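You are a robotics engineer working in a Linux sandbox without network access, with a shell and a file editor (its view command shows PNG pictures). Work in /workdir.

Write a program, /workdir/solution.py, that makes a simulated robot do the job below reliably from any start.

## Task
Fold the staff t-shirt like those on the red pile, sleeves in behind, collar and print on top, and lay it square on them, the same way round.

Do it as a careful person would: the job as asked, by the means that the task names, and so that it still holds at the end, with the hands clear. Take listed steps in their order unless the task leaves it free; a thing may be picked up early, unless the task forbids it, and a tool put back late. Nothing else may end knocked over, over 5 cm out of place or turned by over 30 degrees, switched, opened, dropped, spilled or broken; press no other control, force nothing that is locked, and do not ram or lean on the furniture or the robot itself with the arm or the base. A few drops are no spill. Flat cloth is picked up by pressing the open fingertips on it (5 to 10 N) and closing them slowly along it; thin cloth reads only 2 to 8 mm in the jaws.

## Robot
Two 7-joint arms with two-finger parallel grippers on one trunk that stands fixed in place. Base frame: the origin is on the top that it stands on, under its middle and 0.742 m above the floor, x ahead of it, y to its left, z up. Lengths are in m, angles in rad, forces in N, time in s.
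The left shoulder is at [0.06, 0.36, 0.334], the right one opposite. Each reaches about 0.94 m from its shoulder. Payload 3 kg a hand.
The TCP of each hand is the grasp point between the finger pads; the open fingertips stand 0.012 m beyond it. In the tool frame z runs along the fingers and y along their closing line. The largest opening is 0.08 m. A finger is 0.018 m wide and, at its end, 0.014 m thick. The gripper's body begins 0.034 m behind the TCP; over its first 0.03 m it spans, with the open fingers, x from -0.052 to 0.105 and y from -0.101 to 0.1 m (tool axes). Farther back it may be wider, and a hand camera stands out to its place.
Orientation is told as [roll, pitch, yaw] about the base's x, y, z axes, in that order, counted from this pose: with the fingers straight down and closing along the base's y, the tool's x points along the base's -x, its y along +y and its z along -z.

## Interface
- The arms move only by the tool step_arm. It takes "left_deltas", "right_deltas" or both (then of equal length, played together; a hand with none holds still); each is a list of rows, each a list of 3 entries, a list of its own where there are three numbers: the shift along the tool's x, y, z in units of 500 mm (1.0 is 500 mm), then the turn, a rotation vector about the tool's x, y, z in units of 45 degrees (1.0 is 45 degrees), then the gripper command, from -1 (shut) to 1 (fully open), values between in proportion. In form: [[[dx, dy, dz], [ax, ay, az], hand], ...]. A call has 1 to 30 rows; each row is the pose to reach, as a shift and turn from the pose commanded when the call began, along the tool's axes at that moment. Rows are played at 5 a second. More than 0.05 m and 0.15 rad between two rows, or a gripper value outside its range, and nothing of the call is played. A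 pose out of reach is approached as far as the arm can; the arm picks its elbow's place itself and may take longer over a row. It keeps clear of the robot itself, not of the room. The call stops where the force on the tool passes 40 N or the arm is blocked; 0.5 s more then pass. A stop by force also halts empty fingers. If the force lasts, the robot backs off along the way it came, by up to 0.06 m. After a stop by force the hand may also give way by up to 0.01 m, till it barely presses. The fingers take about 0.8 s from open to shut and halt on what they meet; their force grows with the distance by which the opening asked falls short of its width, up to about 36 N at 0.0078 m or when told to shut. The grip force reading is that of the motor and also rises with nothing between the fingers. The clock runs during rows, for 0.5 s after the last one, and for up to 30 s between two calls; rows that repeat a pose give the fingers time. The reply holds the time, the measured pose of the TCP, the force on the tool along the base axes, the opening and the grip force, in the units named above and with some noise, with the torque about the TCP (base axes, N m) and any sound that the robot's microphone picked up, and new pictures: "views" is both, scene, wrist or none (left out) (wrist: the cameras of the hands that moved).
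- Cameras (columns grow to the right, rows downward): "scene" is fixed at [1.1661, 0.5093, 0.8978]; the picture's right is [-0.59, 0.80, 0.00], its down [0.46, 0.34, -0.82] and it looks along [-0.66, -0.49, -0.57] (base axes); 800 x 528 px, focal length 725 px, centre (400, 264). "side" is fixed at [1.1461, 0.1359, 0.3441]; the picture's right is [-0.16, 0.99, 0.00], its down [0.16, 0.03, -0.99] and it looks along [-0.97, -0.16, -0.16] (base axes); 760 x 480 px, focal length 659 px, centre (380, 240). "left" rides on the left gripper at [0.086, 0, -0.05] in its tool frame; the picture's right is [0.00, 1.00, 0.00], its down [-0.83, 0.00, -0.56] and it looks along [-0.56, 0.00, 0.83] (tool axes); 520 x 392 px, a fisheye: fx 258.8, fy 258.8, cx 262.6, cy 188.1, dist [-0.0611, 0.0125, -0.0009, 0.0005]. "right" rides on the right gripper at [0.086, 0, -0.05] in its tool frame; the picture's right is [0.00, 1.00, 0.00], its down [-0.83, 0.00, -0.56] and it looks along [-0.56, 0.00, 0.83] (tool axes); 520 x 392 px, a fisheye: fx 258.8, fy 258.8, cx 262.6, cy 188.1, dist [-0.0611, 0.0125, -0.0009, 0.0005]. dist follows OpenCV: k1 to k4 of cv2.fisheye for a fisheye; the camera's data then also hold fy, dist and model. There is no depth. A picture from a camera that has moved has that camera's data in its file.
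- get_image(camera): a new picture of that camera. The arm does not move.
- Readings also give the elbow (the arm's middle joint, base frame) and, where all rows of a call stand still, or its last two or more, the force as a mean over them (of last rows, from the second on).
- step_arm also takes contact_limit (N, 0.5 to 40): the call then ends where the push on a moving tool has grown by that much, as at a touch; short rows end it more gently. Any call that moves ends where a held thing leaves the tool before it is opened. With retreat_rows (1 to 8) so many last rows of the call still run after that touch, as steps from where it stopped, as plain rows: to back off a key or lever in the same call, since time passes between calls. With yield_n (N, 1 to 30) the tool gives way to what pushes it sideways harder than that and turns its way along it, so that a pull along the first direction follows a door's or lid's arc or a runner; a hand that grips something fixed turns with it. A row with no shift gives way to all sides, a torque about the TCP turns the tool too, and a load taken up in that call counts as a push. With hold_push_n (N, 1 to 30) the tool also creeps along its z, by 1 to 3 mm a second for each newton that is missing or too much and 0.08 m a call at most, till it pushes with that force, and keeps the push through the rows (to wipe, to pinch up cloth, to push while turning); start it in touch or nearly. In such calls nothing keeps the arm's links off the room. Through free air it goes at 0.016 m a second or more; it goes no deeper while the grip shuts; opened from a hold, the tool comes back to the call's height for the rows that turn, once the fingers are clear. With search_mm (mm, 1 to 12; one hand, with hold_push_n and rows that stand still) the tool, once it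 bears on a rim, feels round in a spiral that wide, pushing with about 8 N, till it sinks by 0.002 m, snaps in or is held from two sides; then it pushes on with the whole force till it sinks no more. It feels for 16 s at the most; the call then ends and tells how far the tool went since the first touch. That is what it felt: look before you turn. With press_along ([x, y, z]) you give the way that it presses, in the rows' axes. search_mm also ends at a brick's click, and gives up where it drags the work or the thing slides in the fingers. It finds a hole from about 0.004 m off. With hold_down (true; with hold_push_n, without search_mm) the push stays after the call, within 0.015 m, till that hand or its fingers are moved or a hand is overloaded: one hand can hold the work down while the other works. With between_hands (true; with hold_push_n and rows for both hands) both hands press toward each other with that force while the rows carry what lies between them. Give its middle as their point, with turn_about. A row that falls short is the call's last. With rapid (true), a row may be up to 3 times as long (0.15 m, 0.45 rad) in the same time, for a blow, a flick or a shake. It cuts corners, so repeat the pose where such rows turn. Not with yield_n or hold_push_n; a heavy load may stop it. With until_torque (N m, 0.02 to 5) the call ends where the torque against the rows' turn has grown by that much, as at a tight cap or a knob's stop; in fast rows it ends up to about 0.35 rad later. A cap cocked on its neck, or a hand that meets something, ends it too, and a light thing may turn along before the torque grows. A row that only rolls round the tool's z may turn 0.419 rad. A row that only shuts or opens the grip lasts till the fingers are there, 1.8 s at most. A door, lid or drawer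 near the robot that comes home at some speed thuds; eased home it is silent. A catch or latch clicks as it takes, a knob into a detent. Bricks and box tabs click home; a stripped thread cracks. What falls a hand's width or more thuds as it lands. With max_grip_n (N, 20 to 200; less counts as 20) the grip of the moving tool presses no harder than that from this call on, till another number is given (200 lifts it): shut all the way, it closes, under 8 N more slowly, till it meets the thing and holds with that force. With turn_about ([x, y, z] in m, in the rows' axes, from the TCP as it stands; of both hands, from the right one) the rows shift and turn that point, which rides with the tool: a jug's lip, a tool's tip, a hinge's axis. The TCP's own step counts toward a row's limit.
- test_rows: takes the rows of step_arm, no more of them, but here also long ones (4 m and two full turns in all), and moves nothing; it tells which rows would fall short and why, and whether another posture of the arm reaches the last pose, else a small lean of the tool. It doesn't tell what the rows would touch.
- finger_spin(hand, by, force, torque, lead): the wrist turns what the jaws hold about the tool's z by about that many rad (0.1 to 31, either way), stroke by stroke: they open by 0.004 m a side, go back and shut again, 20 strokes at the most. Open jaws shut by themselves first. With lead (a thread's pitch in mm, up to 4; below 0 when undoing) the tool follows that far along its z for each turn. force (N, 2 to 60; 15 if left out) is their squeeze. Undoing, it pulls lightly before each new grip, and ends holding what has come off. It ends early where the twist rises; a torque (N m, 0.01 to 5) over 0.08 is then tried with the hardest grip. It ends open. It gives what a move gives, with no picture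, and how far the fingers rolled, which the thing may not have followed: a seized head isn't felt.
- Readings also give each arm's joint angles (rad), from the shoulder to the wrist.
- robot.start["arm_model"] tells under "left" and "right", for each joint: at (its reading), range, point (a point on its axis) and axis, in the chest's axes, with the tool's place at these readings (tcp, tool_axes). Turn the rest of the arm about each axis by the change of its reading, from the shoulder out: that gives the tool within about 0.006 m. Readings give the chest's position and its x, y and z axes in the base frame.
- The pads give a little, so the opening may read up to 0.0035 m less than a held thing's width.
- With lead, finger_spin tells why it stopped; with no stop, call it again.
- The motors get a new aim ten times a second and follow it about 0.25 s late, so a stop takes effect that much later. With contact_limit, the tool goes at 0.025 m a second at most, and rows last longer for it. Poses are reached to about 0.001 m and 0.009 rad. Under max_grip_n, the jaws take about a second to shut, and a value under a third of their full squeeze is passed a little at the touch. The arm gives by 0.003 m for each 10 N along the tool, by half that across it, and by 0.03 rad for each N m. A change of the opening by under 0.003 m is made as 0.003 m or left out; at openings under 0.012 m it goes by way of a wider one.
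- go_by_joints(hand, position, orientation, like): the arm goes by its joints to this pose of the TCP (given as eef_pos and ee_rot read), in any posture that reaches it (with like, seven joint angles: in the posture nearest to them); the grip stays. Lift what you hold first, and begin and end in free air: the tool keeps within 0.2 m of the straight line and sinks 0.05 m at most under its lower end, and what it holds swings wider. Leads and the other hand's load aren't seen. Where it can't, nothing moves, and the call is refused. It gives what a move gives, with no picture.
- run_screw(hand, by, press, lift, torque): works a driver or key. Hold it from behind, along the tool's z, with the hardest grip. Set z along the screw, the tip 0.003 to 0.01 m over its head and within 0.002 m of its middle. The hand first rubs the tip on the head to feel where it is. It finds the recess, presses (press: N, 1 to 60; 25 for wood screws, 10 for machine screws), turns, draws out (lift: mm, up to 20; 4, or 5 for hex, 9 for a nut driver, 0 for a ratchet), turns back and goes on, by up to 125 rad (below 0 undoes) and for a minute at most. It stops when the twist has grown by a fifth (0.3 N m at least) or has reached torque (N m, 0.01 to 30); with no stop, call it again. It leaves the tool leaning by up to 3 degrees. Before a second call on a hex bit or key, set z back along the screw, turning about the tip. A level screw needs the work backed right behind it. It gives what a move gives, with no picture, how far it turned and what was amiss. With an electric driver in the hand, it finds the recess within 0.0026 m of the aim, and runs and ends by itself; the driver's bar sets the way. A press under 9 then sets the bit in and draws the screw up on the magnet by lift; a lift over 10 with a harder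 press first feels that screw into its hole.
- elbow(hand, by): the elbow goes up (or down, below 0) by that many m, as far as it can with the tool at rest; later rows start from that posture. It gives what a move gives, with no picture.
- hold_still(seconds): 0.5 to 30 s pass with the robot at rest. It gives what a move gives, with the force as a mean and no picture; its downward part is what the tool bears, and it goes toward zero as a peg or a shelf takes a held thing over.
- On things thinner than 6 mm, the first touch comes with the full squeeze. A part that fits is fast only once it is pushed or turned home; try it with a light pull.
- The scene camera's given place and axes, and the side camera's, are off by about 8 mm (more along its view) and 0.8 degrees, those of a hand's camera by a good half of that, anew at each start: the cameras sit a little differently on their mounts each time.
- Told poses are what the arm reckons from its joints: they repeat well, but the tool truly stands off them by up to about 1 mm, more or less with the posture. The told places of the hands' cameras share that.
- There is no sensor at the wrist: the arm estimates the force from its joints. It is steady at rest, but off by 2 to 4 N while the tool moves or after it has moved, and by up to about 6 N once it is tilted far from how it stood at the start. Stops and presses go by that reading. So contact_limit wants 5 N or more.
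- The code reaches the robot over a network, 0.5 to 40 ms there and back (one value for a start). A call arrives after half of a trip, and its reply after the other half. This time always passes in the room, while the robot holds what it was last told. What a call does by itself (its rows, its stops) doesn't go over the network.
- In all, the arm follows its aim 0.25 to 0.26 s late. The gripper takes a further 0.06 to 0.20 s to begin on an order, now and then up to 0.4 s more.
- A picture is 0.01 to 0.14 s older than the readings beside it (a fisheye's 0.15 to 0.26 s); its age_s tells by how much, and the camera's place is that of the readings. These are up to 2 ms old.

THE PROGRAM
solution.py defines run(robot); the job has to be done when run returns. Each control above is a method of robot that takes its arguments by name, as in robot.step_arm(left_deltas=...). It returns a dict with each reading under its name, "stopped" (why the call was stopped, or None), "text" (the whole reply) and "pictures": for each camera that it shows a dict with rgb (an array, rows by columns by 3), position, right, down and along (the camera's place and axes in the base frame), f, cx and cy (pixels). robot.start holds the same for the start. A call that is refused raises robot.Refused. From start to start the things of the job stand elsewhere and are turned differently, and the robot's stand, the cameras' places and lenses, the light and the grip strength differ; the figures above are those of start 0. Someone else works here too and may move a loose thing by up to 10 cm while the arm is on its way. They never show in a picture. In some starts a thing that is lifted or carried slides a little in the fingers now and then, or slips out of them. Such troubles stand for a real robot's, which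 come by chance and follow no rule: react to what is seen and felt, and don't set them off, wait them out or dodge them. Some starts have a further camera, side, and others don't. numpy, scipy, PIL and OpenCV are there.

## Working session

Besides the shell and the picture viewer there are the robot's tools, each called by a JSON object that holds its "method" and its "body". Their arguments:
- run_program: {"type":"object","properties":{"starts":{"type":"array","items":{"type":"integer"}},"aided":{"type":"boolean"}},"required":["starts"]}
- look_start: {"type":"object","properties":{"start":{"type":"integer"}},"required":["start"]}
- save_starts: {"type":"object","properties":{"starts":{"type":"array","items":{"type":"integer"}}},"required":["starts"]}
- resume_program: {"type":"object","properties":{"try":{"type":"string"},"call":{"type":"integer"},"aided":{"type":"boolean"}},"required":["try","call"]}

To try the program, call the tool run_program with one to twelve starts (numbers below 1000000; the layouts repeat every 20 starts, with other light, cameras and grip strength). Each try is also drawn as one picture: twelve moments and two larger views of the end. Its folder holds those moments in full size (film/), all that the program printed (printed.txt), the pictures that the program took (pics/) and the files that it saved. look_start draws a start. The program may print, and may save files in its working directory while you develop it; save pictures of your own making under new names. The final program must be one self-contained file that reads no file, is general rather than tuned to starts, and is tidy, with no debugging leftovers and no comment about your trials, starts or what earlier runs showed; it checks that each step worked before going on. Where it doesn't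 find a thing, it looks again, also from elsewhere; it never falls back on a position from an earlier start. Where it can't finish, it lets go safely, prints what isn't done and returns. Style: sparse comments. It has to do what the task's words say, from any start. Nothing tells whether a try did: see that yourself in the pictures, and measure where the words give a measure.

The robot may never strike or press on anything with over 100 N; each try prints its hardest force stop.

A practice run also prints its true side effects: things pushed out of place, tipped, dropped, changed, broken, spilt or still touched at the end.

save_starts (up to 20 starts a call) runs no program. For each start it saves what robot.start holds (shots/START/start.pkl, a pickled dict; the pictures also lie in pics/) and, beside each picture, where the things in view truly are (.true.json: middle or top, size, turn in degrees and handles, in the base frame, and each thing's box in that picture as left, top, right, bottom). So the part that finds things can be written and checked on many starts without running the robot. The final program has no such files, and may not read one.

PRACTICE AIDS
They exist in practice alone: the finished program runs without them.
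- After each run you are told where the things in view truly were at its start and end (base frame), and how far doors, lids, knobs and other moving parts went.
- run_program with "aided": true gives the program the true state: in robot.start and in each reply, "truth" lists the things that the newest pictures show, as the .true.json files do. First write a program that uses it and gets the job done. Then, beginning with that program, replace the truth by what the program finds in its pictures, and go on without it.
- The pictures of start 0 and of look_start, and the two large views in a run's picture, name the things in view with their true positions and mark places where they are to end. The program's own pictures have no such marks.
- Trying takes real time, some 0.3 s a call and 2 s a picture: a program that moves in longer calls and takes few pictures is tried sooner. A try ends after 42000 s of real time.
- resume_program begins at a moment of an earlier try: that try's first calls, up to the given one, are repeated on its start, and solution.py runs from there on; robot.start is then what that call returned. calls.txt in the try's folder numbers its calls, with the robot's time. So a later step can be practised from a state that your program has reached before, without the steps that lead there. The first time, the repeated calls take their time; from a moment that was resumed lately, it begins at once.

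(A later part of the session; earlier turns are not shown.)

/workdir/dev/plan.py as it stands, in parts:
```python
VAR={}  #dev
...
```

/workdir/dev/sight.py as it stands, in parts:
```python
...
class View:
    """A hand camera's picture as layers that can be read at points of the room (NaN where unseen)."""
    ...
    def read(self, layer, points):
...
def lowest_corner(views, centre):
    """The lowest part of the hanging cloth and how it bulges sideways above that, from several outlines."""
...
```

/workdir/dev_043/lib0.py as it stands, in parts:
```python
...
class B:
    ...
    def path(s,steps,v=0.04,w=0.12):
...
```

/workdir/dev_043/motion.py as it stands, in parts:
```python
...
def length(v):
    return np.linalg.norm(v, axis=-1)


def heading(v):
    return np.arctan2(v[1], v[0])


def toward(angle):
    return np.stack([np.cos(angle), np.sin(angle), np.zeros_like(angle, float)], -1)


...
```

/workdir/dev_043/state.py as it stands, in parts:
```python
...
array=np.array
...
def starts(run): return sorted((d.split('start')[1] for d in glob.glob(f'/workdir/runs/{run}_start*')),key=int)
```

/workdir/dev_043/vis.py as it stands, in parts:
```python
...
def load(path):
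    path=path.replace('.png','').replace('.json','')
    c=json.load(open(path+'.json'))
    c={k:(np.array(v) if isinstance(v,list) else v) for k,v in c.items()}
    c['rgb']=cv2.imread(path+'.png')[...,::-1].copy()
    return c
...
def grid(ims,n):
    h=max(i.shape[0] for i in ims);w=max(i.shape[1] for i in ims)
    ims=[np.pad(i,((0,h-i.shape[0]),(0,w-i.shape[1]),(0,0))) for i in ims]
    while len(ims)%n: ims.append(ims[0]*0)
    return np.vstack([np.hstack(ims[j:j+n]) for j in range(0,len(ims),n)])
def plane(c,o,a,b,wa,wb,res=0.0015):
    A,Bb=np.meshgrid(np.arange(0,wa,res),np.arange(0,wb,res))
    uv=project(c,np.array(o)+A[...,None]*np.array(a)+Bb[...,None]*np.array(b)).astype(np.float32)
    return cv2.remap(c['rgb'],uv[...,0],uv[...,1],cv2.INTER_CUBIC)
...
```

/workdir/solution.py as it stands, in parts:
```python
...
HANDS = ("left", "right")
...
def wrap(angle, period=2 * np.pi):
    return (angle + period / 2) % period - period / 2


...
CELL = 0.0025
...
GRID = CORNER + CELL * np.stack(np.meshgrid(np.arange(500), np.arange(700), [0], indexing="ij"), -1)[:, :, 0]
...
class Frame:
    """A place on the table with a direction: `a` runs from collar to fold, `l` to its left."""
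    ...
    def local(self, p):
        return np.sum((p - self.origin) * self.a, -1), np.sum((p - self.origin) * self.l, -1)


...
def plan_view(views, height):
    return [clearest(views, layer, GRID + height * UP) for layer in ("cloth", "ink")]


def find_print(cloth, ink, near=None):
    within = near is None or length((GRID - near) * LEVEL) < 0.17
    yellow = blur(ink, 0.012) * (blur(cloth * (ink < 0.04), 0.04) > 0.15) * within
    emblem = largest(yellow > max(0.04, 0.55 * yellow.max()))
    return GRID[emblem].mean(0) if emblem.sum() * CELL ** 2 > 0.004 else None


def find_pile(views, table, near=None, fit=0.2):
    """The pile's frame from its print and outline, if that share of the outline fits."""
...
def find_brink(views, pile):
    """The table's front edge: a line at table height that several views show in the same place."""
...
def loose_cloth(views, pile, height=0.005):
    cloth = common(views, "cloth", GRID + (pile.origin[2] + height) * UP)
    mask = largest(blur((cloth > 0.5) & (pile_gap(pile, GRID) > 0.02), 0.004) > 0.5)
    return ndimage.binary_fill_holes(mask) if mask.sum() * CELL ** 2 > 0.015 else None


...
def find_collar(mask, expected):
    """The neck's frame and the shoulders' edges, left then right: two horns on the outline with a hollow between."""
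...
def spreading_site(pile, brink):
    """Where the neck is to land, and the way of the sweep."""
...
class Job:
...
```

View /workdir/v/a.jpg

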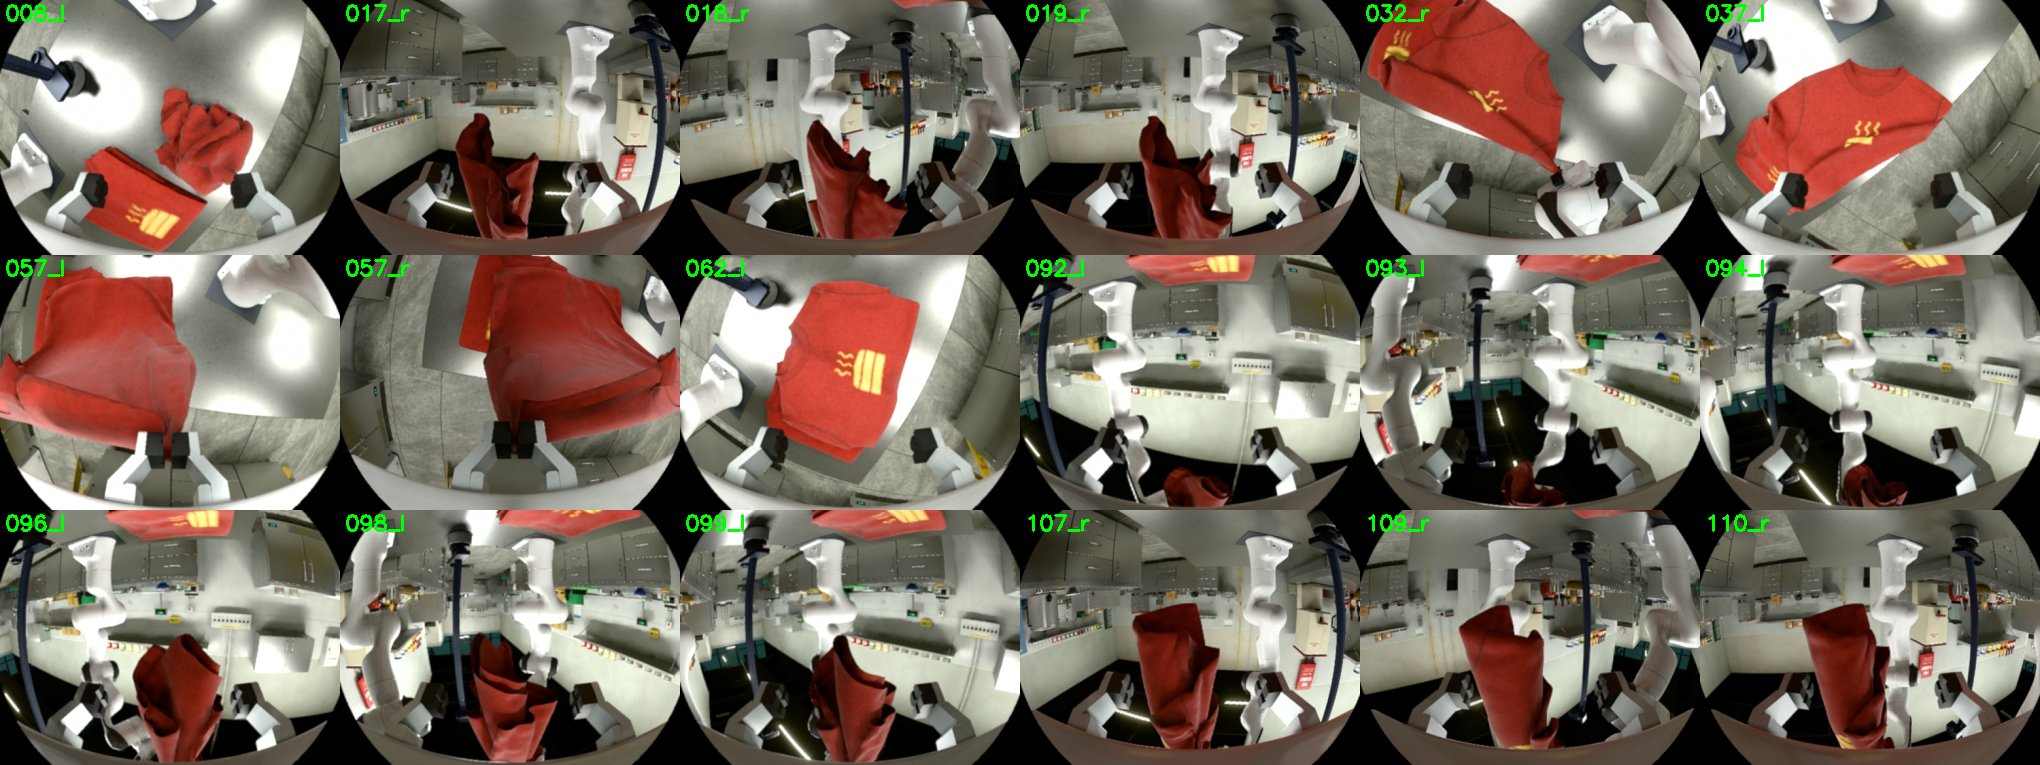

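View /workdir/runs/046_start12326/film.png

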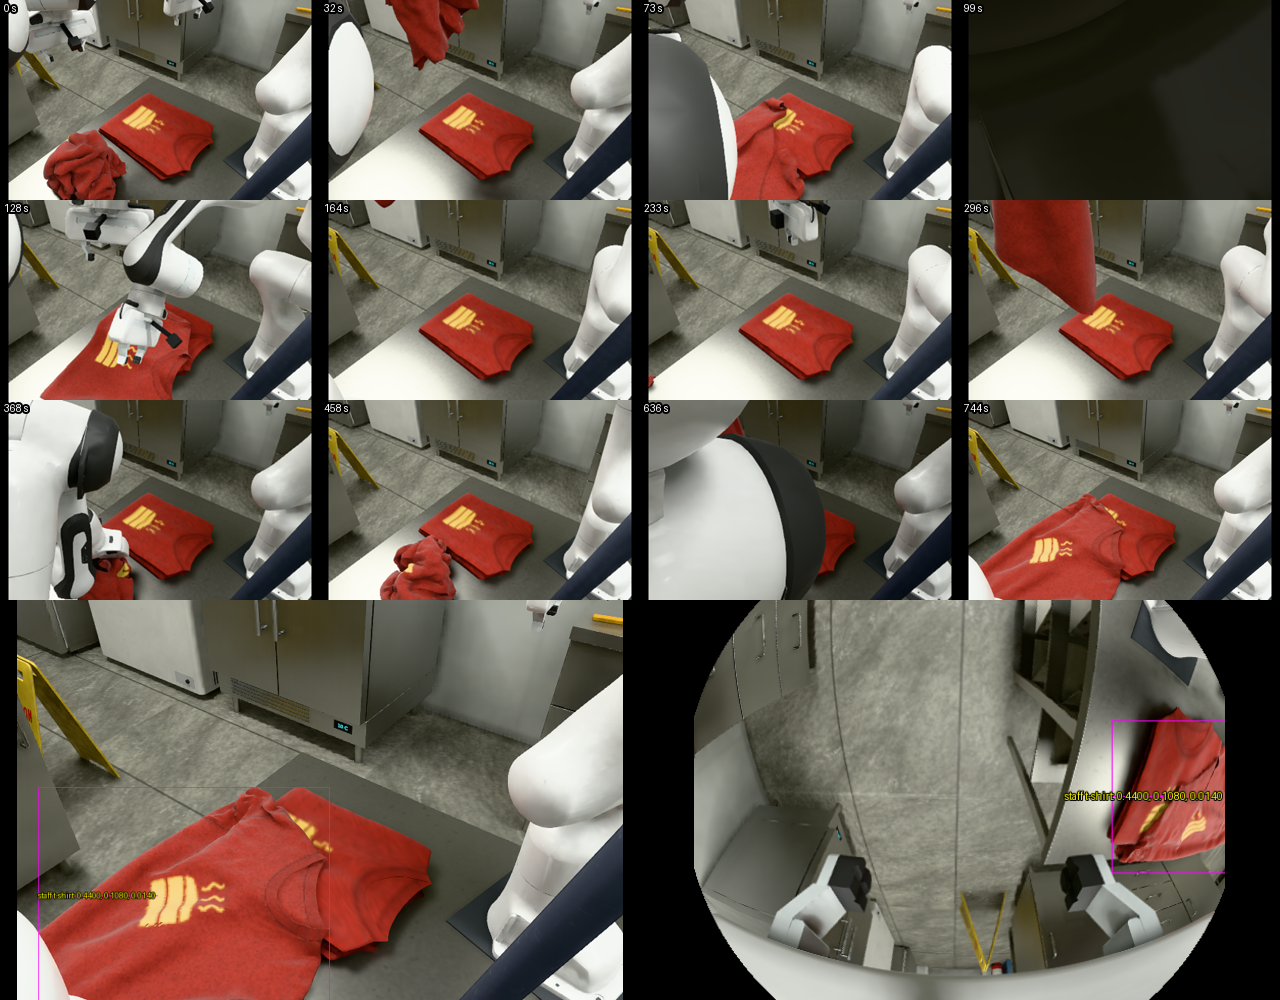

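```bash
cd /workdir && cat runs/046_start12326/calls.txt | sed -n 46,80p | tr '\n' ';' | sed 's/ s step_arm//g'; echo; cat runs/042_start186/log.txt | awk '/halve\/set_jaws/{f=1} /lay_on_pile/{f=0} f' | grep -v truth | cut -c1-230; cat dev/t_bulge.py; cat dev/state.py
```

```text
46 116.5;47 121.7;48 124.1 s go_by_joints;49 125.3;50 126.0;51 126.8;52 127.5;53 128.2;54 128.9;55 129.6;56 130.6;57 132.3;58 133.2 s elbow;59 136.5;60 138.7 s elbow;61 140.6 s elbow;62 143.9;63 146.0;64 148.2;65 152.0;66 154.6;67 158.1;68 158.8;69 164.2;70 166.7;71 168.7;72 170.3;73 171.9;74 173.4;75 175.4;76 177.0;77 179.2;78 180.9;79 185.2;80 186.5;
# 46 halve/set_jaws t 119.6 l[0.21, 0.125, 0.019] w0.0395 r[0.309, -0.242, 0.066] w0.0397   
   state ([0.581, 0.339, 0.202, 2.697, 0.627, 0.73, 0.447], [-1.2, 1.5, 1.3]) ([0.759, 0.131, -0.309, 2.749, 0.087, 0.794, 0.099], [1.4, 0.1, 0.3]) real 32.0
insist the hem does not lie straight [0.0, 0.0] 0.022
# 47 look/photograph t 122.9 l[0.399, -0.005, 0.394] w0.0796 r[0.36, -0.69, 0.359] w0.0798 ['scene', 'right', 'left']  
   state ([0.737, 0.059, 0.089, 1.789, -0.003, 1.674, 0.002], [-2.6, 1.3, 2.4]) ([0.398, -0.627, -1.028, 2.265, -0.583, 1.37, -0.651], [0.4, 1.8, -0.3]) real 31.3
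# 48 look/raise_elbows t 125.2 r[0.36, -0.69, 0.359] w0.0798   ['right hand out of reach, approached as far as the arm can: row 1']
   state ([0.737, 0.059, 0.089, 1.787, -0.003, 1.674, 0.002], [-3.3, 1.3, 2.0]) ([-0.766, -0.288, -0.038, 2.3, -0.084, 1.197, -1.07], [1.0, 1.1, -1.2]) real 1.6
horn [-0.0104, 0.0588] [0.2474, -0.0102]
insist the chest does not lie flat [0.0018, 0.0084] [0.032, 0.04]
crease [0.2103, -0.0865, -0.0067] -0.0076 [0.0056, -0.0144] 0.345 [0.351, 0.355, 0.345] 0.2418
insist the halved shirt is not as long as the pile 0.005 0.03
pinch {'right': ([0.245, 0.066, -0.007], 0.26, 0.02, 0.08, 0.03), 'left': ([0.479, 0.128, -0.007], 3.4, 0.0, -0.28, 0.0)}
# 49 take_crease/pinch t 130.8 r[0.244, 0.066, 0.144] w0.0798   
   state ([0.737, 0.059, 0.089, 1.785, -0.003, 1.676, 0.003], [0.4, 0.0, 3.2]) ([2.625, -1.033, -1.738, 2.744, 0.513, -0.161, -0.218], [1.2, 0.6, 0.5]) real 4.0
# 50 pinch/raise_elbows t 136.7 r[0.245, 0.065, 0.143] w0.0798   
   state ([0.737, 0.058, 0.089, 1.787, -0.003, 1.676, 0.002], [1.8, 0.8, 2.0]) ([-0.489, 0.988, 1.117, 2.724, -0.689, -0.171, 0.77], [2.4, 0.5, -1.0]) real 4.3
# 51 take_crease/pinch t 138.6 r[0.245, 0.065, 0.034] w0.0638   
   state ([0.737, 0.059, 0.091, 1.787, -0.003, 1.676, 0.002], [-0.4, 0.1, 1.8]) ([0.414, 0.525, 0.621, 2.417, -0.641, 0.422, 1.293], [0.1, 0.1, -1.3]) real 1.4
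# 52 pinch/touch t 140.9 r[0.245, 0.066, 0.01] w0.0638  stopped in row 9 (right hand): the force on the tool changed by as much as was asked; the commanded pose now lies on the row's line, as far along as the tool got 
   state ([0.735, 0.059, 0.091, 1.787, -0.003, 1.676, 0.002], [-0.5, 0.1, 1.8]) ([0.607, 0.548, 0.436, 2.403, -0.545, 0.339, 1.227], [0.3, -0.4, 0.8]) real 45.7
# 53 take_crease/pinch t 143.5 l[0.48, 0.128, 0.143] w0.0796   
   state ([0.394, 0.255, 0.044, 2.234, 0.253, 0.979, -2.623], [-1.2, 1.1, 1.4]) ([0.607, 0.548, 0.436, 2.403, -0.545, 0.339, 1.227], [0.1, -0.6, 1.0]) real 71.3
# 54 take_crease/pinch t 144.8 l[0.479, 0.127, 0.035] w0.0636   
   state ([0.431, 0.468, 0.038, 2.279, 0.293, 0.628, -2.672], [-0.4, 2.0, 1.2]) ([0.607, 0.548, 0.436, 2.403, -0.545, 0.339, 1.225], [0.2, -0.1, 0.9]) real 39.5
# 55 pinch/touch t 147.0 l[0.48, 0.127, 0.011] w0.0636  stopped in row 8 (left hand): the force on the tool changed by as much as was asked; the commanded pose now lies on the row's line, as far along as the tool got 
   state ([0.422, 0.532, 0.051, 2.26, 0.297, 0.583, -2.683], [-0.2, 1.3, 2.6]) ([0.606, 0.548, 0.44, 2.403, -0.543, 0.34, 1.225], [0.2, -0.4, -0.3]) real 65.7
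# 56 pinch/press_and_shut t 153.5 r[0.246, 0.067, 0.01] w0.0074 ['scene', 'right']  
   state ([0.422, 0.532, 0.051, 2.26, 0.297, 0.583, -2.683], [-0.2, 1.4, 2.8]) ([0.614, 0.55, 0.429, 2.402, -0.546, 0.333, 1.232], [0.5, -0.8, 7.0]) real 236.3
# 57 pinch/press_and_shut t 160.1 l[0.48, 0.126, 0.01] w0.0074 ['scene', 'left']  
   state ([0.419, 0.534, 0.056, 2.262, 0.293, 0.576, -2.683], [-0.8, -1.1, 9.4]) ([0.614, 0.55, 0.429, 2.402, -0.546, 0.333, 1.232], [0.7, -0.8, 6.8]) real 243.2
import sys; sys.path.insert(0,'dev')
from state import *
from pick import truths
def bulge(views,centre):
    span = np.arange(-0.17, 0.17, 0.005)
    points = centre + np.stack(np.meshgrid(span, span, np.arange(-.11,.2,.005), indexing="ij"), -1)
    labels, _ = ndimage.label(np.all([v.read("cloth", points) > 0.4 for v in views], 0), np.ones((3, 3, 3)))
    solid = points[(np.bincount(labels.ravel()) > 150)[labels] & (labels > 0)]
    bottom = solid[np.argsort(solid[:, 2])[3]]
    end = solid[(solid[:, 2] < bottom[2] + 0.03) & (length(solid - bottom) < 0.06)].mean(0)
    return solid[abs(solid[:,2]-bottom[2]-.135)<.03].mean(0)-end
rows=[]
for run in sys.argv[1:]:
  for s in starts(run):
    try: d,L,trim,pile=state(run,s)
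    except Exception: continue
    T=truths(d)
    for k,m in enumerate(re.finditer(r'\nspread ',L)):
        ns=re.findall(r'# (\d+) take_lowest/photograph t \S+ (.)',L[:m.start()])[-3:]
        t=T[int(ns[-1][0])]; c=np.array(t['own_corners'])
        if c[:,2].argmax()!=2 or ns[0][1]!='r': continue
        b=bulge([view(d,n,'right',trim) for n,_ in ns],np.array([.38,0,.3])); dg=lambda v:np.degrees(heading(v))%360
        ok=re.search(r'\ncollar (\S+)',L[m.end():])
        rows.append((run>'028',dg(b),'%s:%s.%d b%.0f/%.0f S%.0f/%.0f [%s]'%(run[1:],s,k,dg(b),100*length(b[:2]),dg(c[3]-c[0]),100*length((c[3]-c[0])[:2]),ok and ok[1][:3])))
for g in (0,1): print(*[r[2] for r in sorted(rows) if r[0]==g],sep='; ',end='\n\n')
# state.py: job state and views of a logged try
import sys,re,glob,numpy as np
sys.path.insert(0,'/workdir/dev')
from vis import load,grid
src=''.join(open(f'/workdir/dev/{n}.py').read() for n in ('motion','sight','plan'))
log=lambda *a:None
exec(src)
array=np.array
def state(run,s):
    d=f'/workdir/runs/{run}_start{s}'; L=open(d+'/log.txt').read()
    t=re.findall(r'\ntrim (\{.*?\}) (.*)',L)[0]; trim=eval(t[0]); ps=eval('['+t[1].replace(') (','), (')+']')
    pile=Frame((ps[0][0]+ps[1][0])/2,heading(toward(np.radians(ps[0][1]))+toward(np.radians(ps[1][1]))))
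    pile.origin[2]=eval(re.findall(r'\nspread (\[.*?\])',L)[0])[2]
    return d,L,trim,pile
def view(d,n,h,trim): return View(load(f'{d}/c{int(n):03d}_{h}.png'),trim[h])
def starts(run): return sorted((d.split('start')[1] for d in glob.glob(f'/workdir/runs/{run}_start*')),key=int)
```

```bash
cd /workdir && cat > dev/t_twist.py <<'E'
import sys; sys.path.insert(0,'/workdir/dev')
from state import *
from vis import plane
import os,pickle
rows=[]
for run in sys.argv[1:]:
  for s in starts(run):
    d=f'/workdir/runs/{run}_start{s}'
    P=sorted(glob.glob(d+'/c*_right.png')) or sorted(glob.glob(d+'/pics/*_right.png'))
    import json
    C=[json.load(open(p[:-4]+'.json')) for p in P]
    k=next((i for i,c in enumerate(C) if c['along'][2]>.1),None)
    if k is None: continue
    c,b=lowest_corner([View(load(p)) for p in P[k:k+3]],np.array([.38,0,.3]))
    j=next((i for i in range(k,len(C)) if C[i]['along'][2]<-.9 and C[i]['position'][2]>.4),None)
    if c is None or j is None: continue
    rows.append((np.degrees(heading(b))%360,100*length(b),100*b@toward(3.6),run,s,P[k:k+3],P[j],c))
rows.sort(key=lambda r:(r[0]-30)%360); pickle.dump(rows,open('/tmp/tw.pkl','wb'))
print(*['%s:%s(%d) %.0f/%.0f%s'%(r[3][1:],r[4],int(r[4])%20,r[0],r[1],'B'*int(r[2]<3.5)) for r in rows],sep='; ')
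E
python3 dev/t_twist.py 036 037 042 044 045 046; python3 - <<'E'
import sys,pickle; sys.path.insert(0,'/workdir/dev')
from vis import *
rows=pickle.load(open('/tmp/tw.pkl','rb')); ims=[]
for r in rows:
    if r[2]<5.5 or r[4] in('423','506','990875'):
        im=cv2.resize(cv2.imread(r[6])[:300,20:420],(320,240),interpolation=cv2.INTER_AREA); cv2.putText(im,'%s %.0f/%.0f %s'%(r[4],r[0],r[1],'B'*int(r[2]<3.5)),(5,230),0,.6,(0,255,0),2); ims.append(im)
print(len(ims)); cv2.imwrite('/workdir/v/a.jpg',grid(ims[:30],6),[1,85])
E
```

```text
42:191(11) 150/9; 45:511(11) 156/10; 37:171(11) 157/10; 46:71840(0) 162/8; 44:420(0) 165/9; 42:188(8) 166/9; 44:417(17) 166/7; 45:518(18) 169/7; 37:165(5) 171/8; 36:340(0) 175/6; 42:193(13) 179/7; 44:415(15) 180/6; 45:508(8) 181/7; 37:169(9) 182/8; 44:409(9) 184/6; 42:185(5) 185/7; 45:523(3) 187/7; 37:179(19) 190/6; 46:104454(14) 191/6; 45:529(9) 191/7; 36:158(18) 191/7; 44:402(2) 194/8; 42:190(10) 194/7; 42:198(18) 196/6; 44:404(4) 197/6; 44:412(12) 198/7; 36:147(7) 198/8; 37:174(14) 199/7; 45:507(7) 199/7; 36:314(14) 201/6; 46:12326(6) 202/6; 37:176(16) 202/8; 46:918344(4) 202/7; 44:419(19) 202/6; 37:166(6) 203/6; 42:187(7) 203/7; 36:144(4) 205/7; 42:180(0) 205/8; 44:416(16) 208/8; 36:361(1) 208/7; 46:359119(19) 209/6; 45:537(17) 210/6; 36:142(2) 210/6; 36:148(8) 212/7; 46:682296(16) 212/7; 46:45689(9) 212/6; 42:181(1) 216/7; 37:177(17) 216/6; 36:333(13) 221/6; 42:196(16) 222/7; 37:172(12) 223/7; 45:501(1) 224/6; 37:170(10) 224/6; 45:505(5) 226/6; 46:263902(2) 226/7; 44:433(13) 227/6; 42:186(6) 231/7; 45:510(10) 234/7; 46:530172(12) 235/5; 37:173(13) 238/7; 42:183(3) 241/9; 37:163(3) 243/6; 44:414(14) 244/7; 36:303(3) 244/8; 36:326(6) 254/8; 46:777013(13) 256/7; 36:155(15) 257/9; 45:506(6) 265/6B; 45:515(15) 267/8; 46:841561(1) 268/7;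 46:990875(15) 273/8B; 44:423(3) 285/7B
12
```

View /workdir/v/a.jpg

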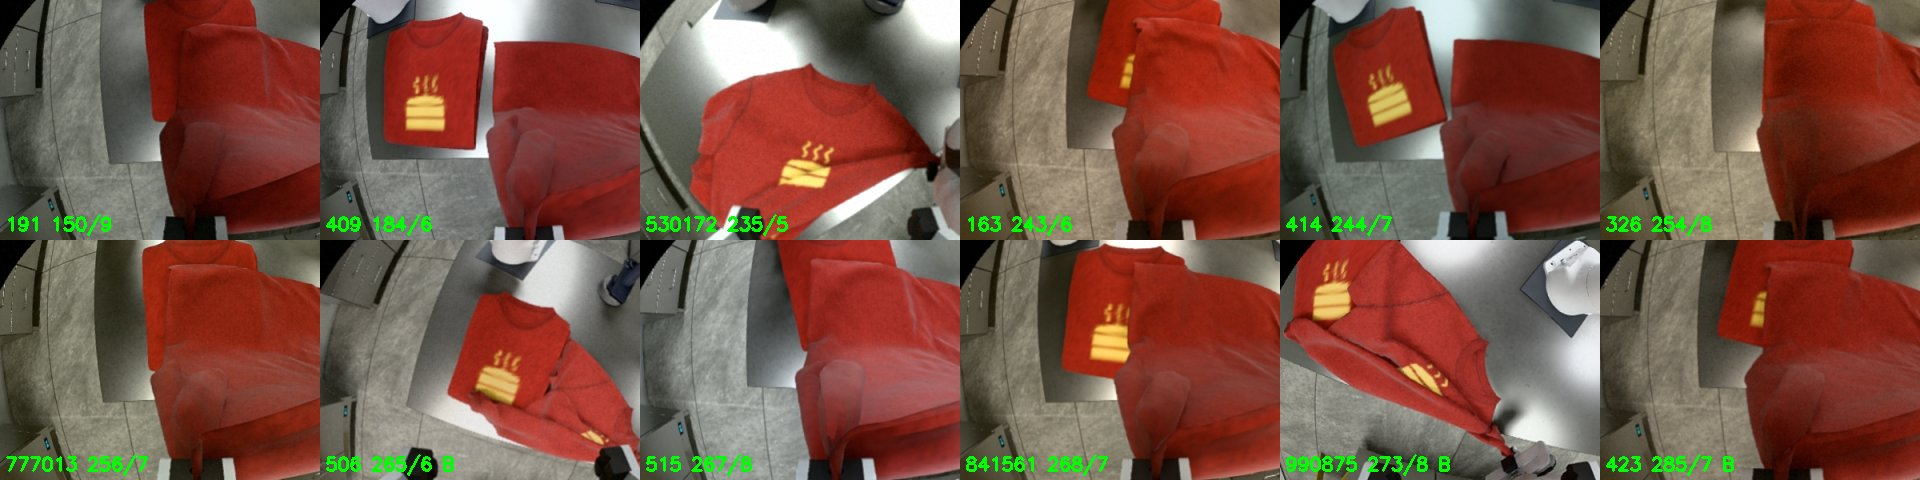

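```bash
cd /workdir; python3 - <<'E'
s=open('/workdir/dev/t_bulge.py').read()
s=s.replace("rows.append((run>'028',","sw=re.findall(r'\\nswing \\S+ (\\d)',L[:m.start()]); rows.append(((run>'028')+(bool(sw) and sw[-1]=='2'),").replace("for g in (0,1): print(*[r[2] for r in sorted(rows) if r[0]==g]","for g in (0,1,2): print(*[r[2] for r in sorted(rows) if r[0]==g and (g==2 or not 160<r[1]<240 or '[2.5' in r[2])]")
open('/workdir/dev/t_bulge.py','w').write(s)
E
python3 dev/t_bulge.py 022 023 024 025 026 027 028 029 030 031 032 033 034 035 036 037 2>&1 | tail; grep -n -A12 "def take_diagonal" dev_030/job.py | cut -c1-200
```

```text
27:65.1 b17/5 S330/10 [0.6]; 24:57.5 b51/1 S68/6 [3.0]; 27:62.1 b56/2 S300/7 [3.0]; 27:75.3 b62/8 S26/16 [1.2]; 24:53.3 b76/2 S306/6 [0.7]; 27:62.3 b78/4 S39/6 [3.0]; 27:75.2 b88/7 S46/13 [1.8]; 24:56.4 b93/8 S57/10 [1.5]; 27:75.1 b115/2 S45/1 [1.8]; 24:45.3 b118/2 S244/5 [1.7]; 28:111.1 b119/3 S274/4 [3.0]; 22:31.0 b125/8 S127/14 [0.9]; 27:62.2 b133/3 S2/3 [1.9]; 24:59.1 b141/7 S99/12 [0.7]; 24:48.3 b142/2 S175/5 [2.0]; 28:111.0 b148/9 S150/14 [0.7]; 24:48.0 b153/10 S159/14 [0.7]; 24:49.2 b155/4 S87/9 [0.8]; 24:45.2 b156/6 S103/8 [0.9]; 24:57.4 b157/4 S96/7 [3.0]; 24:53.2 b160/5 S92/9 [1.0]; 24:57.0 b160/10 S177/15 [0.7]; 27:75.0 b241/8 S232/9 [0.7]; 22:35.0 b245/9 S240/9 [1.3]; 27:61.0 b246/7 S215/13 [0.8]; 22:29.0 b246/6 S214/11 [0.8]; 28:106.0 b262/6 S256/10 [2.8]; 24:49.3 b269/3 S319/13 [1.1]; 28:112.1 b321/5 S287/10 [2.1]; 24:56.3 b339/1 S288/7 [3.0]

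30:155.1 b44/3 S330/8 [2.5]; 30:149.1 b58/4 S36/6 [0.7]; 30:140.2 b81/2 S338/8 [2.5]; 30:158.1 b83/3 S336/8 [2.5]; 30:140.3 b91/2 S317/7 [2.5]; 30:140.1 b97/5 S325/8 [2.5]; 30:144.1 b99/3 S310/6 [2.5]; 30:148.1 b131/5 S311/4 [2.5]; 30:158.3 b145/5 S275/5 [2.5]; 30:158.2 b150/4 S26/3 [2.5]; 29:111.0 b156/9 S148/12 [0.9]; 37:171.0 b158/10 S169/13 [0.9]; 30:148.0 b160/7 S144/13 [0.8]; 37:173.1 b186/6 S234/13 [2.5]; 37:174.1 b192/4 S206/10 [2.5]; 30:145.0 b241/7 S236/13 [0.9]; 37:163.0 b243/6 S225/9 [0.7]; 36:303.0 b245/8 S225/13 [0.9]; 36:326.0 b252/7 S233/13 [1.1]; 36:155.0 b257/9 S255/10 [0.9]; 30:155.0 b259/8 S248/14 [1.1]; 30:141.1 b292/2 S274/8 [1.6]

36:142.1 b19/4 S303/7 [1.0]; 37:172.1 b32/3 S314/7 [1.8]; 36:361.3 b69/8 S66/8 [0.9]; 36:361.2 b95/4 S359/8 [0.6]; 37:166.1 b103/8 S328/4 [2.5]; 36:326.1 b107/2 S330/7 [2.5]; 36:155.1 b122/8 S71/6 [1.0]; 37:165.1 b127/6 S108/1 [2.5]; 37:166.2 b132/3 S349/5 [2.5]; 37:177.1 b183/4 S239/9 [1.4]; 37:172.2 b193/2 S210/7 [0.8]; 37:174.2 b330/2 S9/10 [2.4]

257:    def take_diagonal(self):
258-        """The lowest point of a hanging shirt is a corner; hung by a sleeve, it is the opposite hem corner."""
259-        middle = HANG if any(map(self.holds, HANDS)) else self.pinch_chest() if self.folded else self.pinch_tip()
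260-        for _ in range(3):
261-            hand = next(filter(self.holds, HANDS))
262-            self.hang(hand, middle)
263-            if hand == "left":
264-                self.fetch_pile()
265-            span, middle = self.take_lowest(OTHER[hand]), HANG
266-            log('span',span)  #dev
267-            if span > 0.66:
268-                # Drawn forward first, the diagonal lets the loose sleeve swing clear under it.
269-                self.go(*self.route({OTHER[hand]: (HANG + (0.3, 0, -0.62), *yaw_and_tilt(self.arms.aim[OTHER[hand]][1]))}), views='scene')
```

```bash
cd /workdir && printf '71840 .023\n263902 .024\n918344 .027\n45689 .027\n530172 .026\n777013 .021\n104454 .023\n682296 .028\n359119 .024\n841561 .026\n12326 .027\n990875 .022\n' >> dev/pilez.txt; cat > dev/state2.py <<'E'
# job state of an unaided try, from the harness pictures
import sys,os,pickle; sys.path.insert(0,'/workdir/dev')
from state import *
def state2(run,s):
    d=f'/workdir/runs/{run}_start{s}'; f=f'/tmp/st_{run}_{s}.pkl'
    if not os.path.exists(f):
        R,Lp=(sorted(glob.glob(d+f'/pics/*_{h}.png')) for h in('right','left'))
        z=float(dict(l.split() for l in open('/workdir/dev/pilez.txt'))[str(s)])-.029
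        V=[View(load(p)) for p in(R[2],R[3],Lp[4],Lp[1],R[1])]; rough=find_pile(V[3:],-.005)
        m=[find_print(*plan_view([v],.035),rough(.085)) for v in V[:3]]
        trim={h:((m[0]+m[1])/2-m[i])@V[i].axes for h,i in(('right',0),('left',2))}
        V=[View(v.camera,trim[h]) for v,h in zip(V,('right','right','left',*HANDS))]
        P=[find_pile([v],-.005) for v in V[:2]]; pile=Frame((P[0].origin+P[1].origin)/2,heading(P[0].a+P[1].a)); b=find_brink(V,pile); pile.origin[2]=z
        pickle.dump((trim,(pile.origin,pile.angle),(b.origin,b.angle)),open(f,'wb'))
    trim,p,b=pickle.load(open(f,'rb')); return d,trim,Frame(*p),Frame(*b)
if __name__=='__main__':
    run,s,var,code=sys.argv[1:5]; d,trim,pile,b=state2(run,s)
    body=f'''
def run(robot):
    VAR.update({var}); job=Job(robot); A=job.arms
    job.trim={{h:np.array(v) for h,v in { {h:v.tolist() for h,v in trim.items()} }.items()}}
    job.pile=Frame({pile.origin.tolist()},{pile.angle}); job.table=job.pile.origin[2]; job.brink=Frame({b.origin.tolist()},{b.angle})
    {code}
'''
    open('/workdir/solution.py','w').write(''.join(open(f'/workdir/dev/{n}.py').read() for n in('motion','sight','plan','job'))+body+open('/workdir/dev/spy.py').read())
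E
cat > dev/t_slide.py <<'E'
import sys; sys.path.insert(0,'/workdir/dev')
from state2 import *
from vis import plane
ims=[]
for run in('044','045','046'):
  for s in starts(run):
    if int(s)%20 in(5,7,10,17,18): continue
    d,trim,pile,b=state2(run,s); r=spreading_site(pile,b); site=Frame(r(.013,.005),r.angle-.33)
    P=sorted(glob.glob(d+'/pics/*_right.png')); C=[load(p) for p in P[:16]]
    k=next(i for i,c in enumerate(C) if c['along'][2]>.1); v=View(C[k+3],trim['right'])
    m=loose_cloth([v],pile); f=find_collar(m,site); on=b.local(GRID)[0]<0
    p=r(.17,.25); t='%s(%d) site-brink %.3f sleeve %.3f area %.3f'%(s,int(s)%20,b.local(site.origin)[0],b.local(p)[0],(m&on).sum()*CELL**2)
    if f:
        n,e=f; seam=Frame(e[0][0],heading(e[0][50]-e[0][5]))
        t+=' neck %.3f %s ang %.2f ls %.2f hand %s e69 %.3f'%(b.local(n.origin)[0],np.round(site.local(n.origin),3),wrap(n.angle-site.angle),wrap(n.angle+np.pi/2-seam.angle),np.round(seam.local(p),3),seam.local(e[0][69])[1])
    print(t)
    if int(s)%20 in(3,6,15,13):
        im=plane(dict(C[k+3],position=v.position),site(-.1,-.35),site.l,site.a,.75,.5,.0016).copy(); cv2.putText(im,s,(5,20),0,.7,(0,255,0),2); ims.append(im)
cv2.imwrite('/workdir/v/a.jpg',grid(ims,3)[...,::-1],[1,85])
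E
python3 dev/t_slide.py 2>&1 | grep -v Warn
```

```text
402(2) site-brink -0.248 sleeve 0.029 area 0.088 neck -0.268 [-0.026 -0.008] ang -0.05 ls 0.44 hand [0.239 0.008] e69 -0.002
404(4) site-brink -0.227 sleeve 0.019 area 0.112 neck -0.270 [-0.041 -0.019] ang -0.04 ls 0.44 hand [ 0.261 -0.004] e69 -0.003
409(9) site-brink -0.297 sleeve -0.096 area 0.137 neck -0.309 [-0.011 -0.004] ang -0.04 ls 0.41 hand [0.232 0.008] e69 -0.003
412(12) site-brink -0.261 sleeve 0.009 area 0.101 neck -0.287 [-0.028 -0.013] ang -0.01 ls 0.46 hand [ 0.246 -0.003] e69 -0.001
414(14) site-brink -0.296 sleeve -0.089 area 0.129 neck -0.306 [-0.003 -0.013] ang 0.01 ls 0.41 hand [0.238 0.005] e69 -0.004
415(15) site-brink -0.218 sleeve 0.022 area 0.136 neck -0.260 [-0.034 -0.025] ang -0.03 ls 0.41 hand [ 0.258 -0.006] e69 -0.006
416(16) site-brink -0.296 sleeve -0.010 area 0.091 neck -0.319 [-0.031 -0.011] ang -0.03 ls 0.46 hand [0.244 0.001] e69 -0.002
419(19) site-brink -0.343 sleeve -0.136 area 0.140 neck -0.360 [-0.017 -0.004] ang -0.04 ls 0.42 hand [0.231 0.006] e69 -0.007
420(0) site-brink -0.245 sleeve 0.009 area 0.166 neck -0.275 [-0.025 -0.018] ang -0.03 ls 0.46 hand [0.248 0.008] e69 -0.000
423(3) site-brink -0.235 sleeve 0.008 area 0.109
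433(13) site-brink -0.237 sleeve -0.012 area 0.117 neck -0.255 [-0.021 -0.001] ang -0.08 ls 0.39 hand [0.232 0.007] e69 -0.003
501(1) site-brink -0.259 sleeve -0.035 area 0.137 neck -0.277 [-0.021 -0.002] ang -0.06 ls 0.39 hand [0.232 0.001] e69 -0.009
506(6) site-brink -0.216 sleeve 0.030 area 0.115 neck -0.152 [0.042 0.049] ang -0.19 ls 0.16 hand [0.157 0.025] e69 0.017
508(8) site-brink -0.249 sleeve -0.010 area 0.168 neck -0.282 [-0.028 -0.018] ang -0.05 ls 0.36 hand [ 0.25 -0.01] e69 -0.009
511(11) site-brink -0.241 sleeve 0.001 area 0.157 neck -0.266 [-0.038  0.005] ang 0.04 ls 0.45 hand [ 0.235 -0.035] e69 -0.008
515(15) site-brink -0.220 sleeve 0.020 area 0.126 neck -0.254 [-0.024 -0.024] ang 0.01 ls 0.44 hand [ 0.255 -0.004] e69 0.001
523(3) site-brink -0.236 sleeve 0.007 area 0.161 neck -0.250 [-0.015 -0.004] ang -0.05 ls 0.41 hand [0.231 0.005] e69 -0.006
529(9) site-brink -0.296 sleeve -0.095 area 0.137 neck -0.311 [-0.014 -0.004] ang -0.03 ls 0.42 hand [0.233 0.004] e69 -0.007
12326(6) site-brink -0.223 sleeve 0.024 area 0.140 neck -0.255 [-0.028 -0.017] ang -0.06 ls 0.39 hand [ 0.25  -0.002] e69 -0.003
45689(9) site-brink -0.293 sleeve -0.090 area 0.136 neck -0.314 [-0.02  -0.008] ang -0.03 ls 0.41 hand [ 0.239 -0.001] e69 -0.005
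71840(0) site-brink -0.239 sleeve 0.017 area 0.180 neck -0.274 [-0.031 -0.02 ] ang -0.03 ls 0.45 hand [0.251 0.003] e69 -0.001
104454(14) site-brink -0.273 sleeve -0.020 area 0.106 neck -0.306 [-0.04  -0.008] ang -0.06 ls 0.44 hand [ 0.244 -0.002] e69 -0.006
263902(2) site-brink -0.250 sleeve 0.028 area 0.090 neck -0.277 [-0.026 -0.016] ang -0.02 ls 0.43 hand [ 0.249 -0.   ] e69 -0.004
359119(19) site-brink -0.335 sleeve -0.130 area 0.142 neck -0.354 [-0.021 -0.001] ang -0.07 ls 0.40 hand [0.23  0.005] e69 -0.006
530172(12) site-brink -0.259 sleeve 0.010 area 0.099 neck -0.290 [-0.03  -0.017] ang -0.02 ls 0.45 hand [ 0.25  -0.001] e69 -0.003
682296(16) site-brink -0.299 sleeve -0.013 area 0.090 neck -0.324 [-0.03  -0.013] ang -0.03 ls 0.46 hand [0.245 0.003] e69 -0.004
777013(13) site-brink -0.239 sleeve -0.014 area 0.123 neck -0.275 [-0.033 -0.014] ang -0.05 ls 0.38 hand [ 0.249 -0.011] e69 -0.002
841561(1) site-brink -0.256 sleeve -0.033 area 0.136 neck -0.280 [-0.023 -0.01 ] ang -0.03 ls 0.39 hand [ 0.241 -0.006] e69 -0.008
918344(4) site-brink -0.222 sleeve 0.025 area 0.104 neck -0.259 [-0.037 -0.015] ang -0.06 ls 0.41 hand [ 0.251 -0.002] e69 -0.005
990875(15) site-brink -0.218 sleeve 0.020 area 0.107 neck -0.160 [0.035 0.048] ang -0.20 ls 0.08 hand [0.157 0.011] e69 0.004
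```

View /workdir/v/a.jpg

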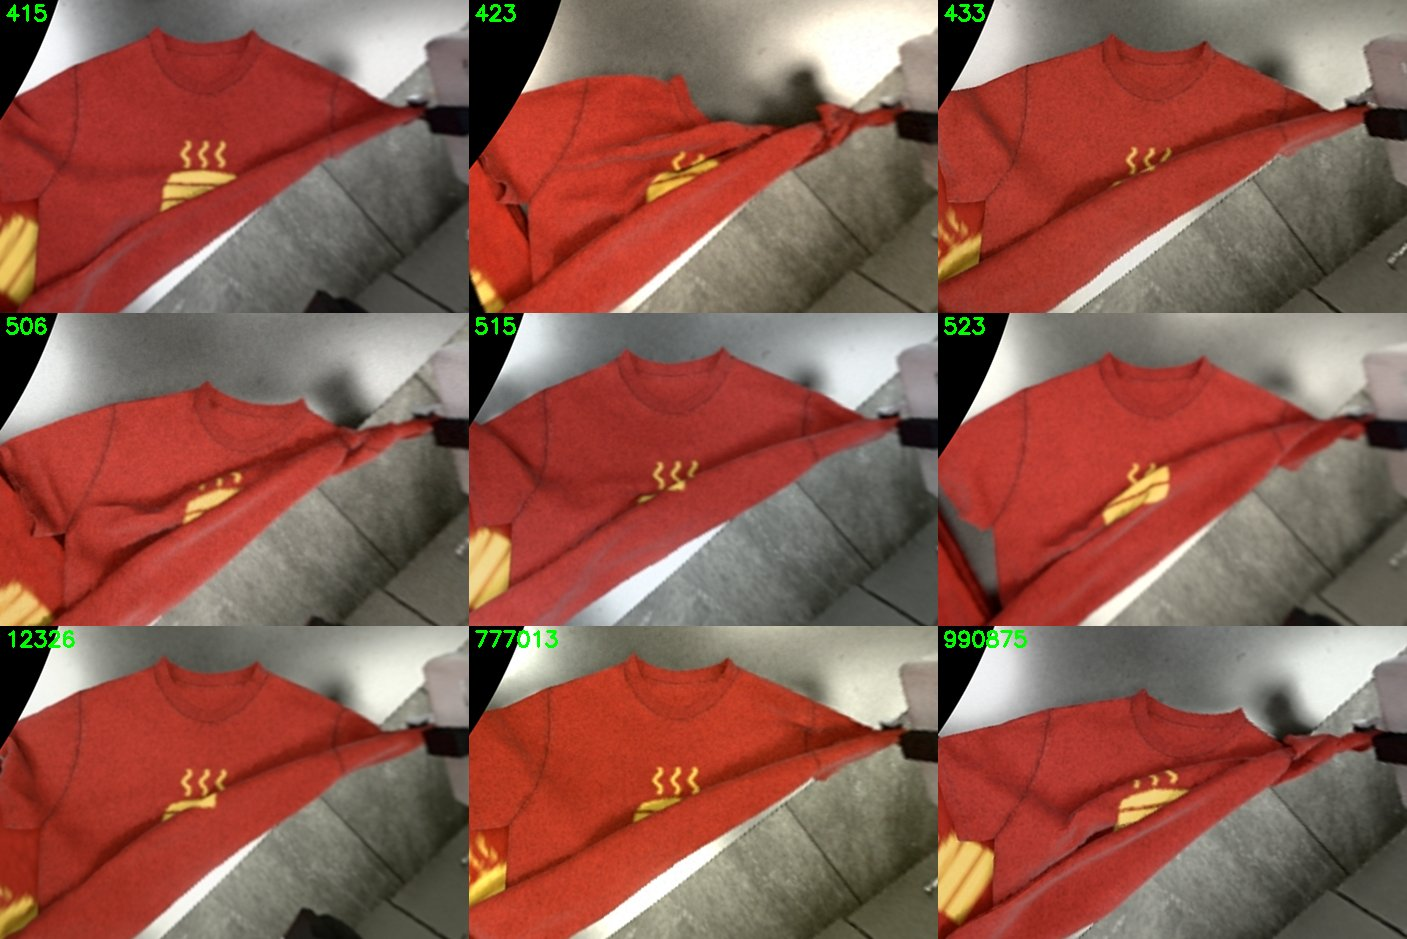

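```bash
cd /workdir && python3 - <<'E'
import cv2,sys; sys.path.insert(0,'dev'); from vis import grid
d='runs/046_start12326/pics/'; ims=[]
for n in '110r 129r 134l 149r 160l 170r 184l 195r 212r 233l 242r 252l 261r 265l 282r 291l 302r 315l 329r 338l 348r'.split():
    im=cv2.resize(cv2.imread(d+n[:3]+('_left' if n[3]=='l' else '_right')+'.png')[:350,40:480],(300,240),interpolation=cv2.INTER_AREA); cv2.putText(im,n,(5,20),0,.7,(0,255,0),2); ims.append(im)
cv2.imwrite('v/a.jpg',grid(ims,7),[1,85])
E
grep -h "^neck" runs/03[67]_*/log.txt | awk '{gsub(/[][,]/,""); if ($6>0.005) printf "(%s %s) ",$6,$7}'
```

```text
(0.0058 0.014) (0.0187 -0.0334) (0.0261 -0.0323) (0.0611 0.0721) (0.0221 0.0336) 
```

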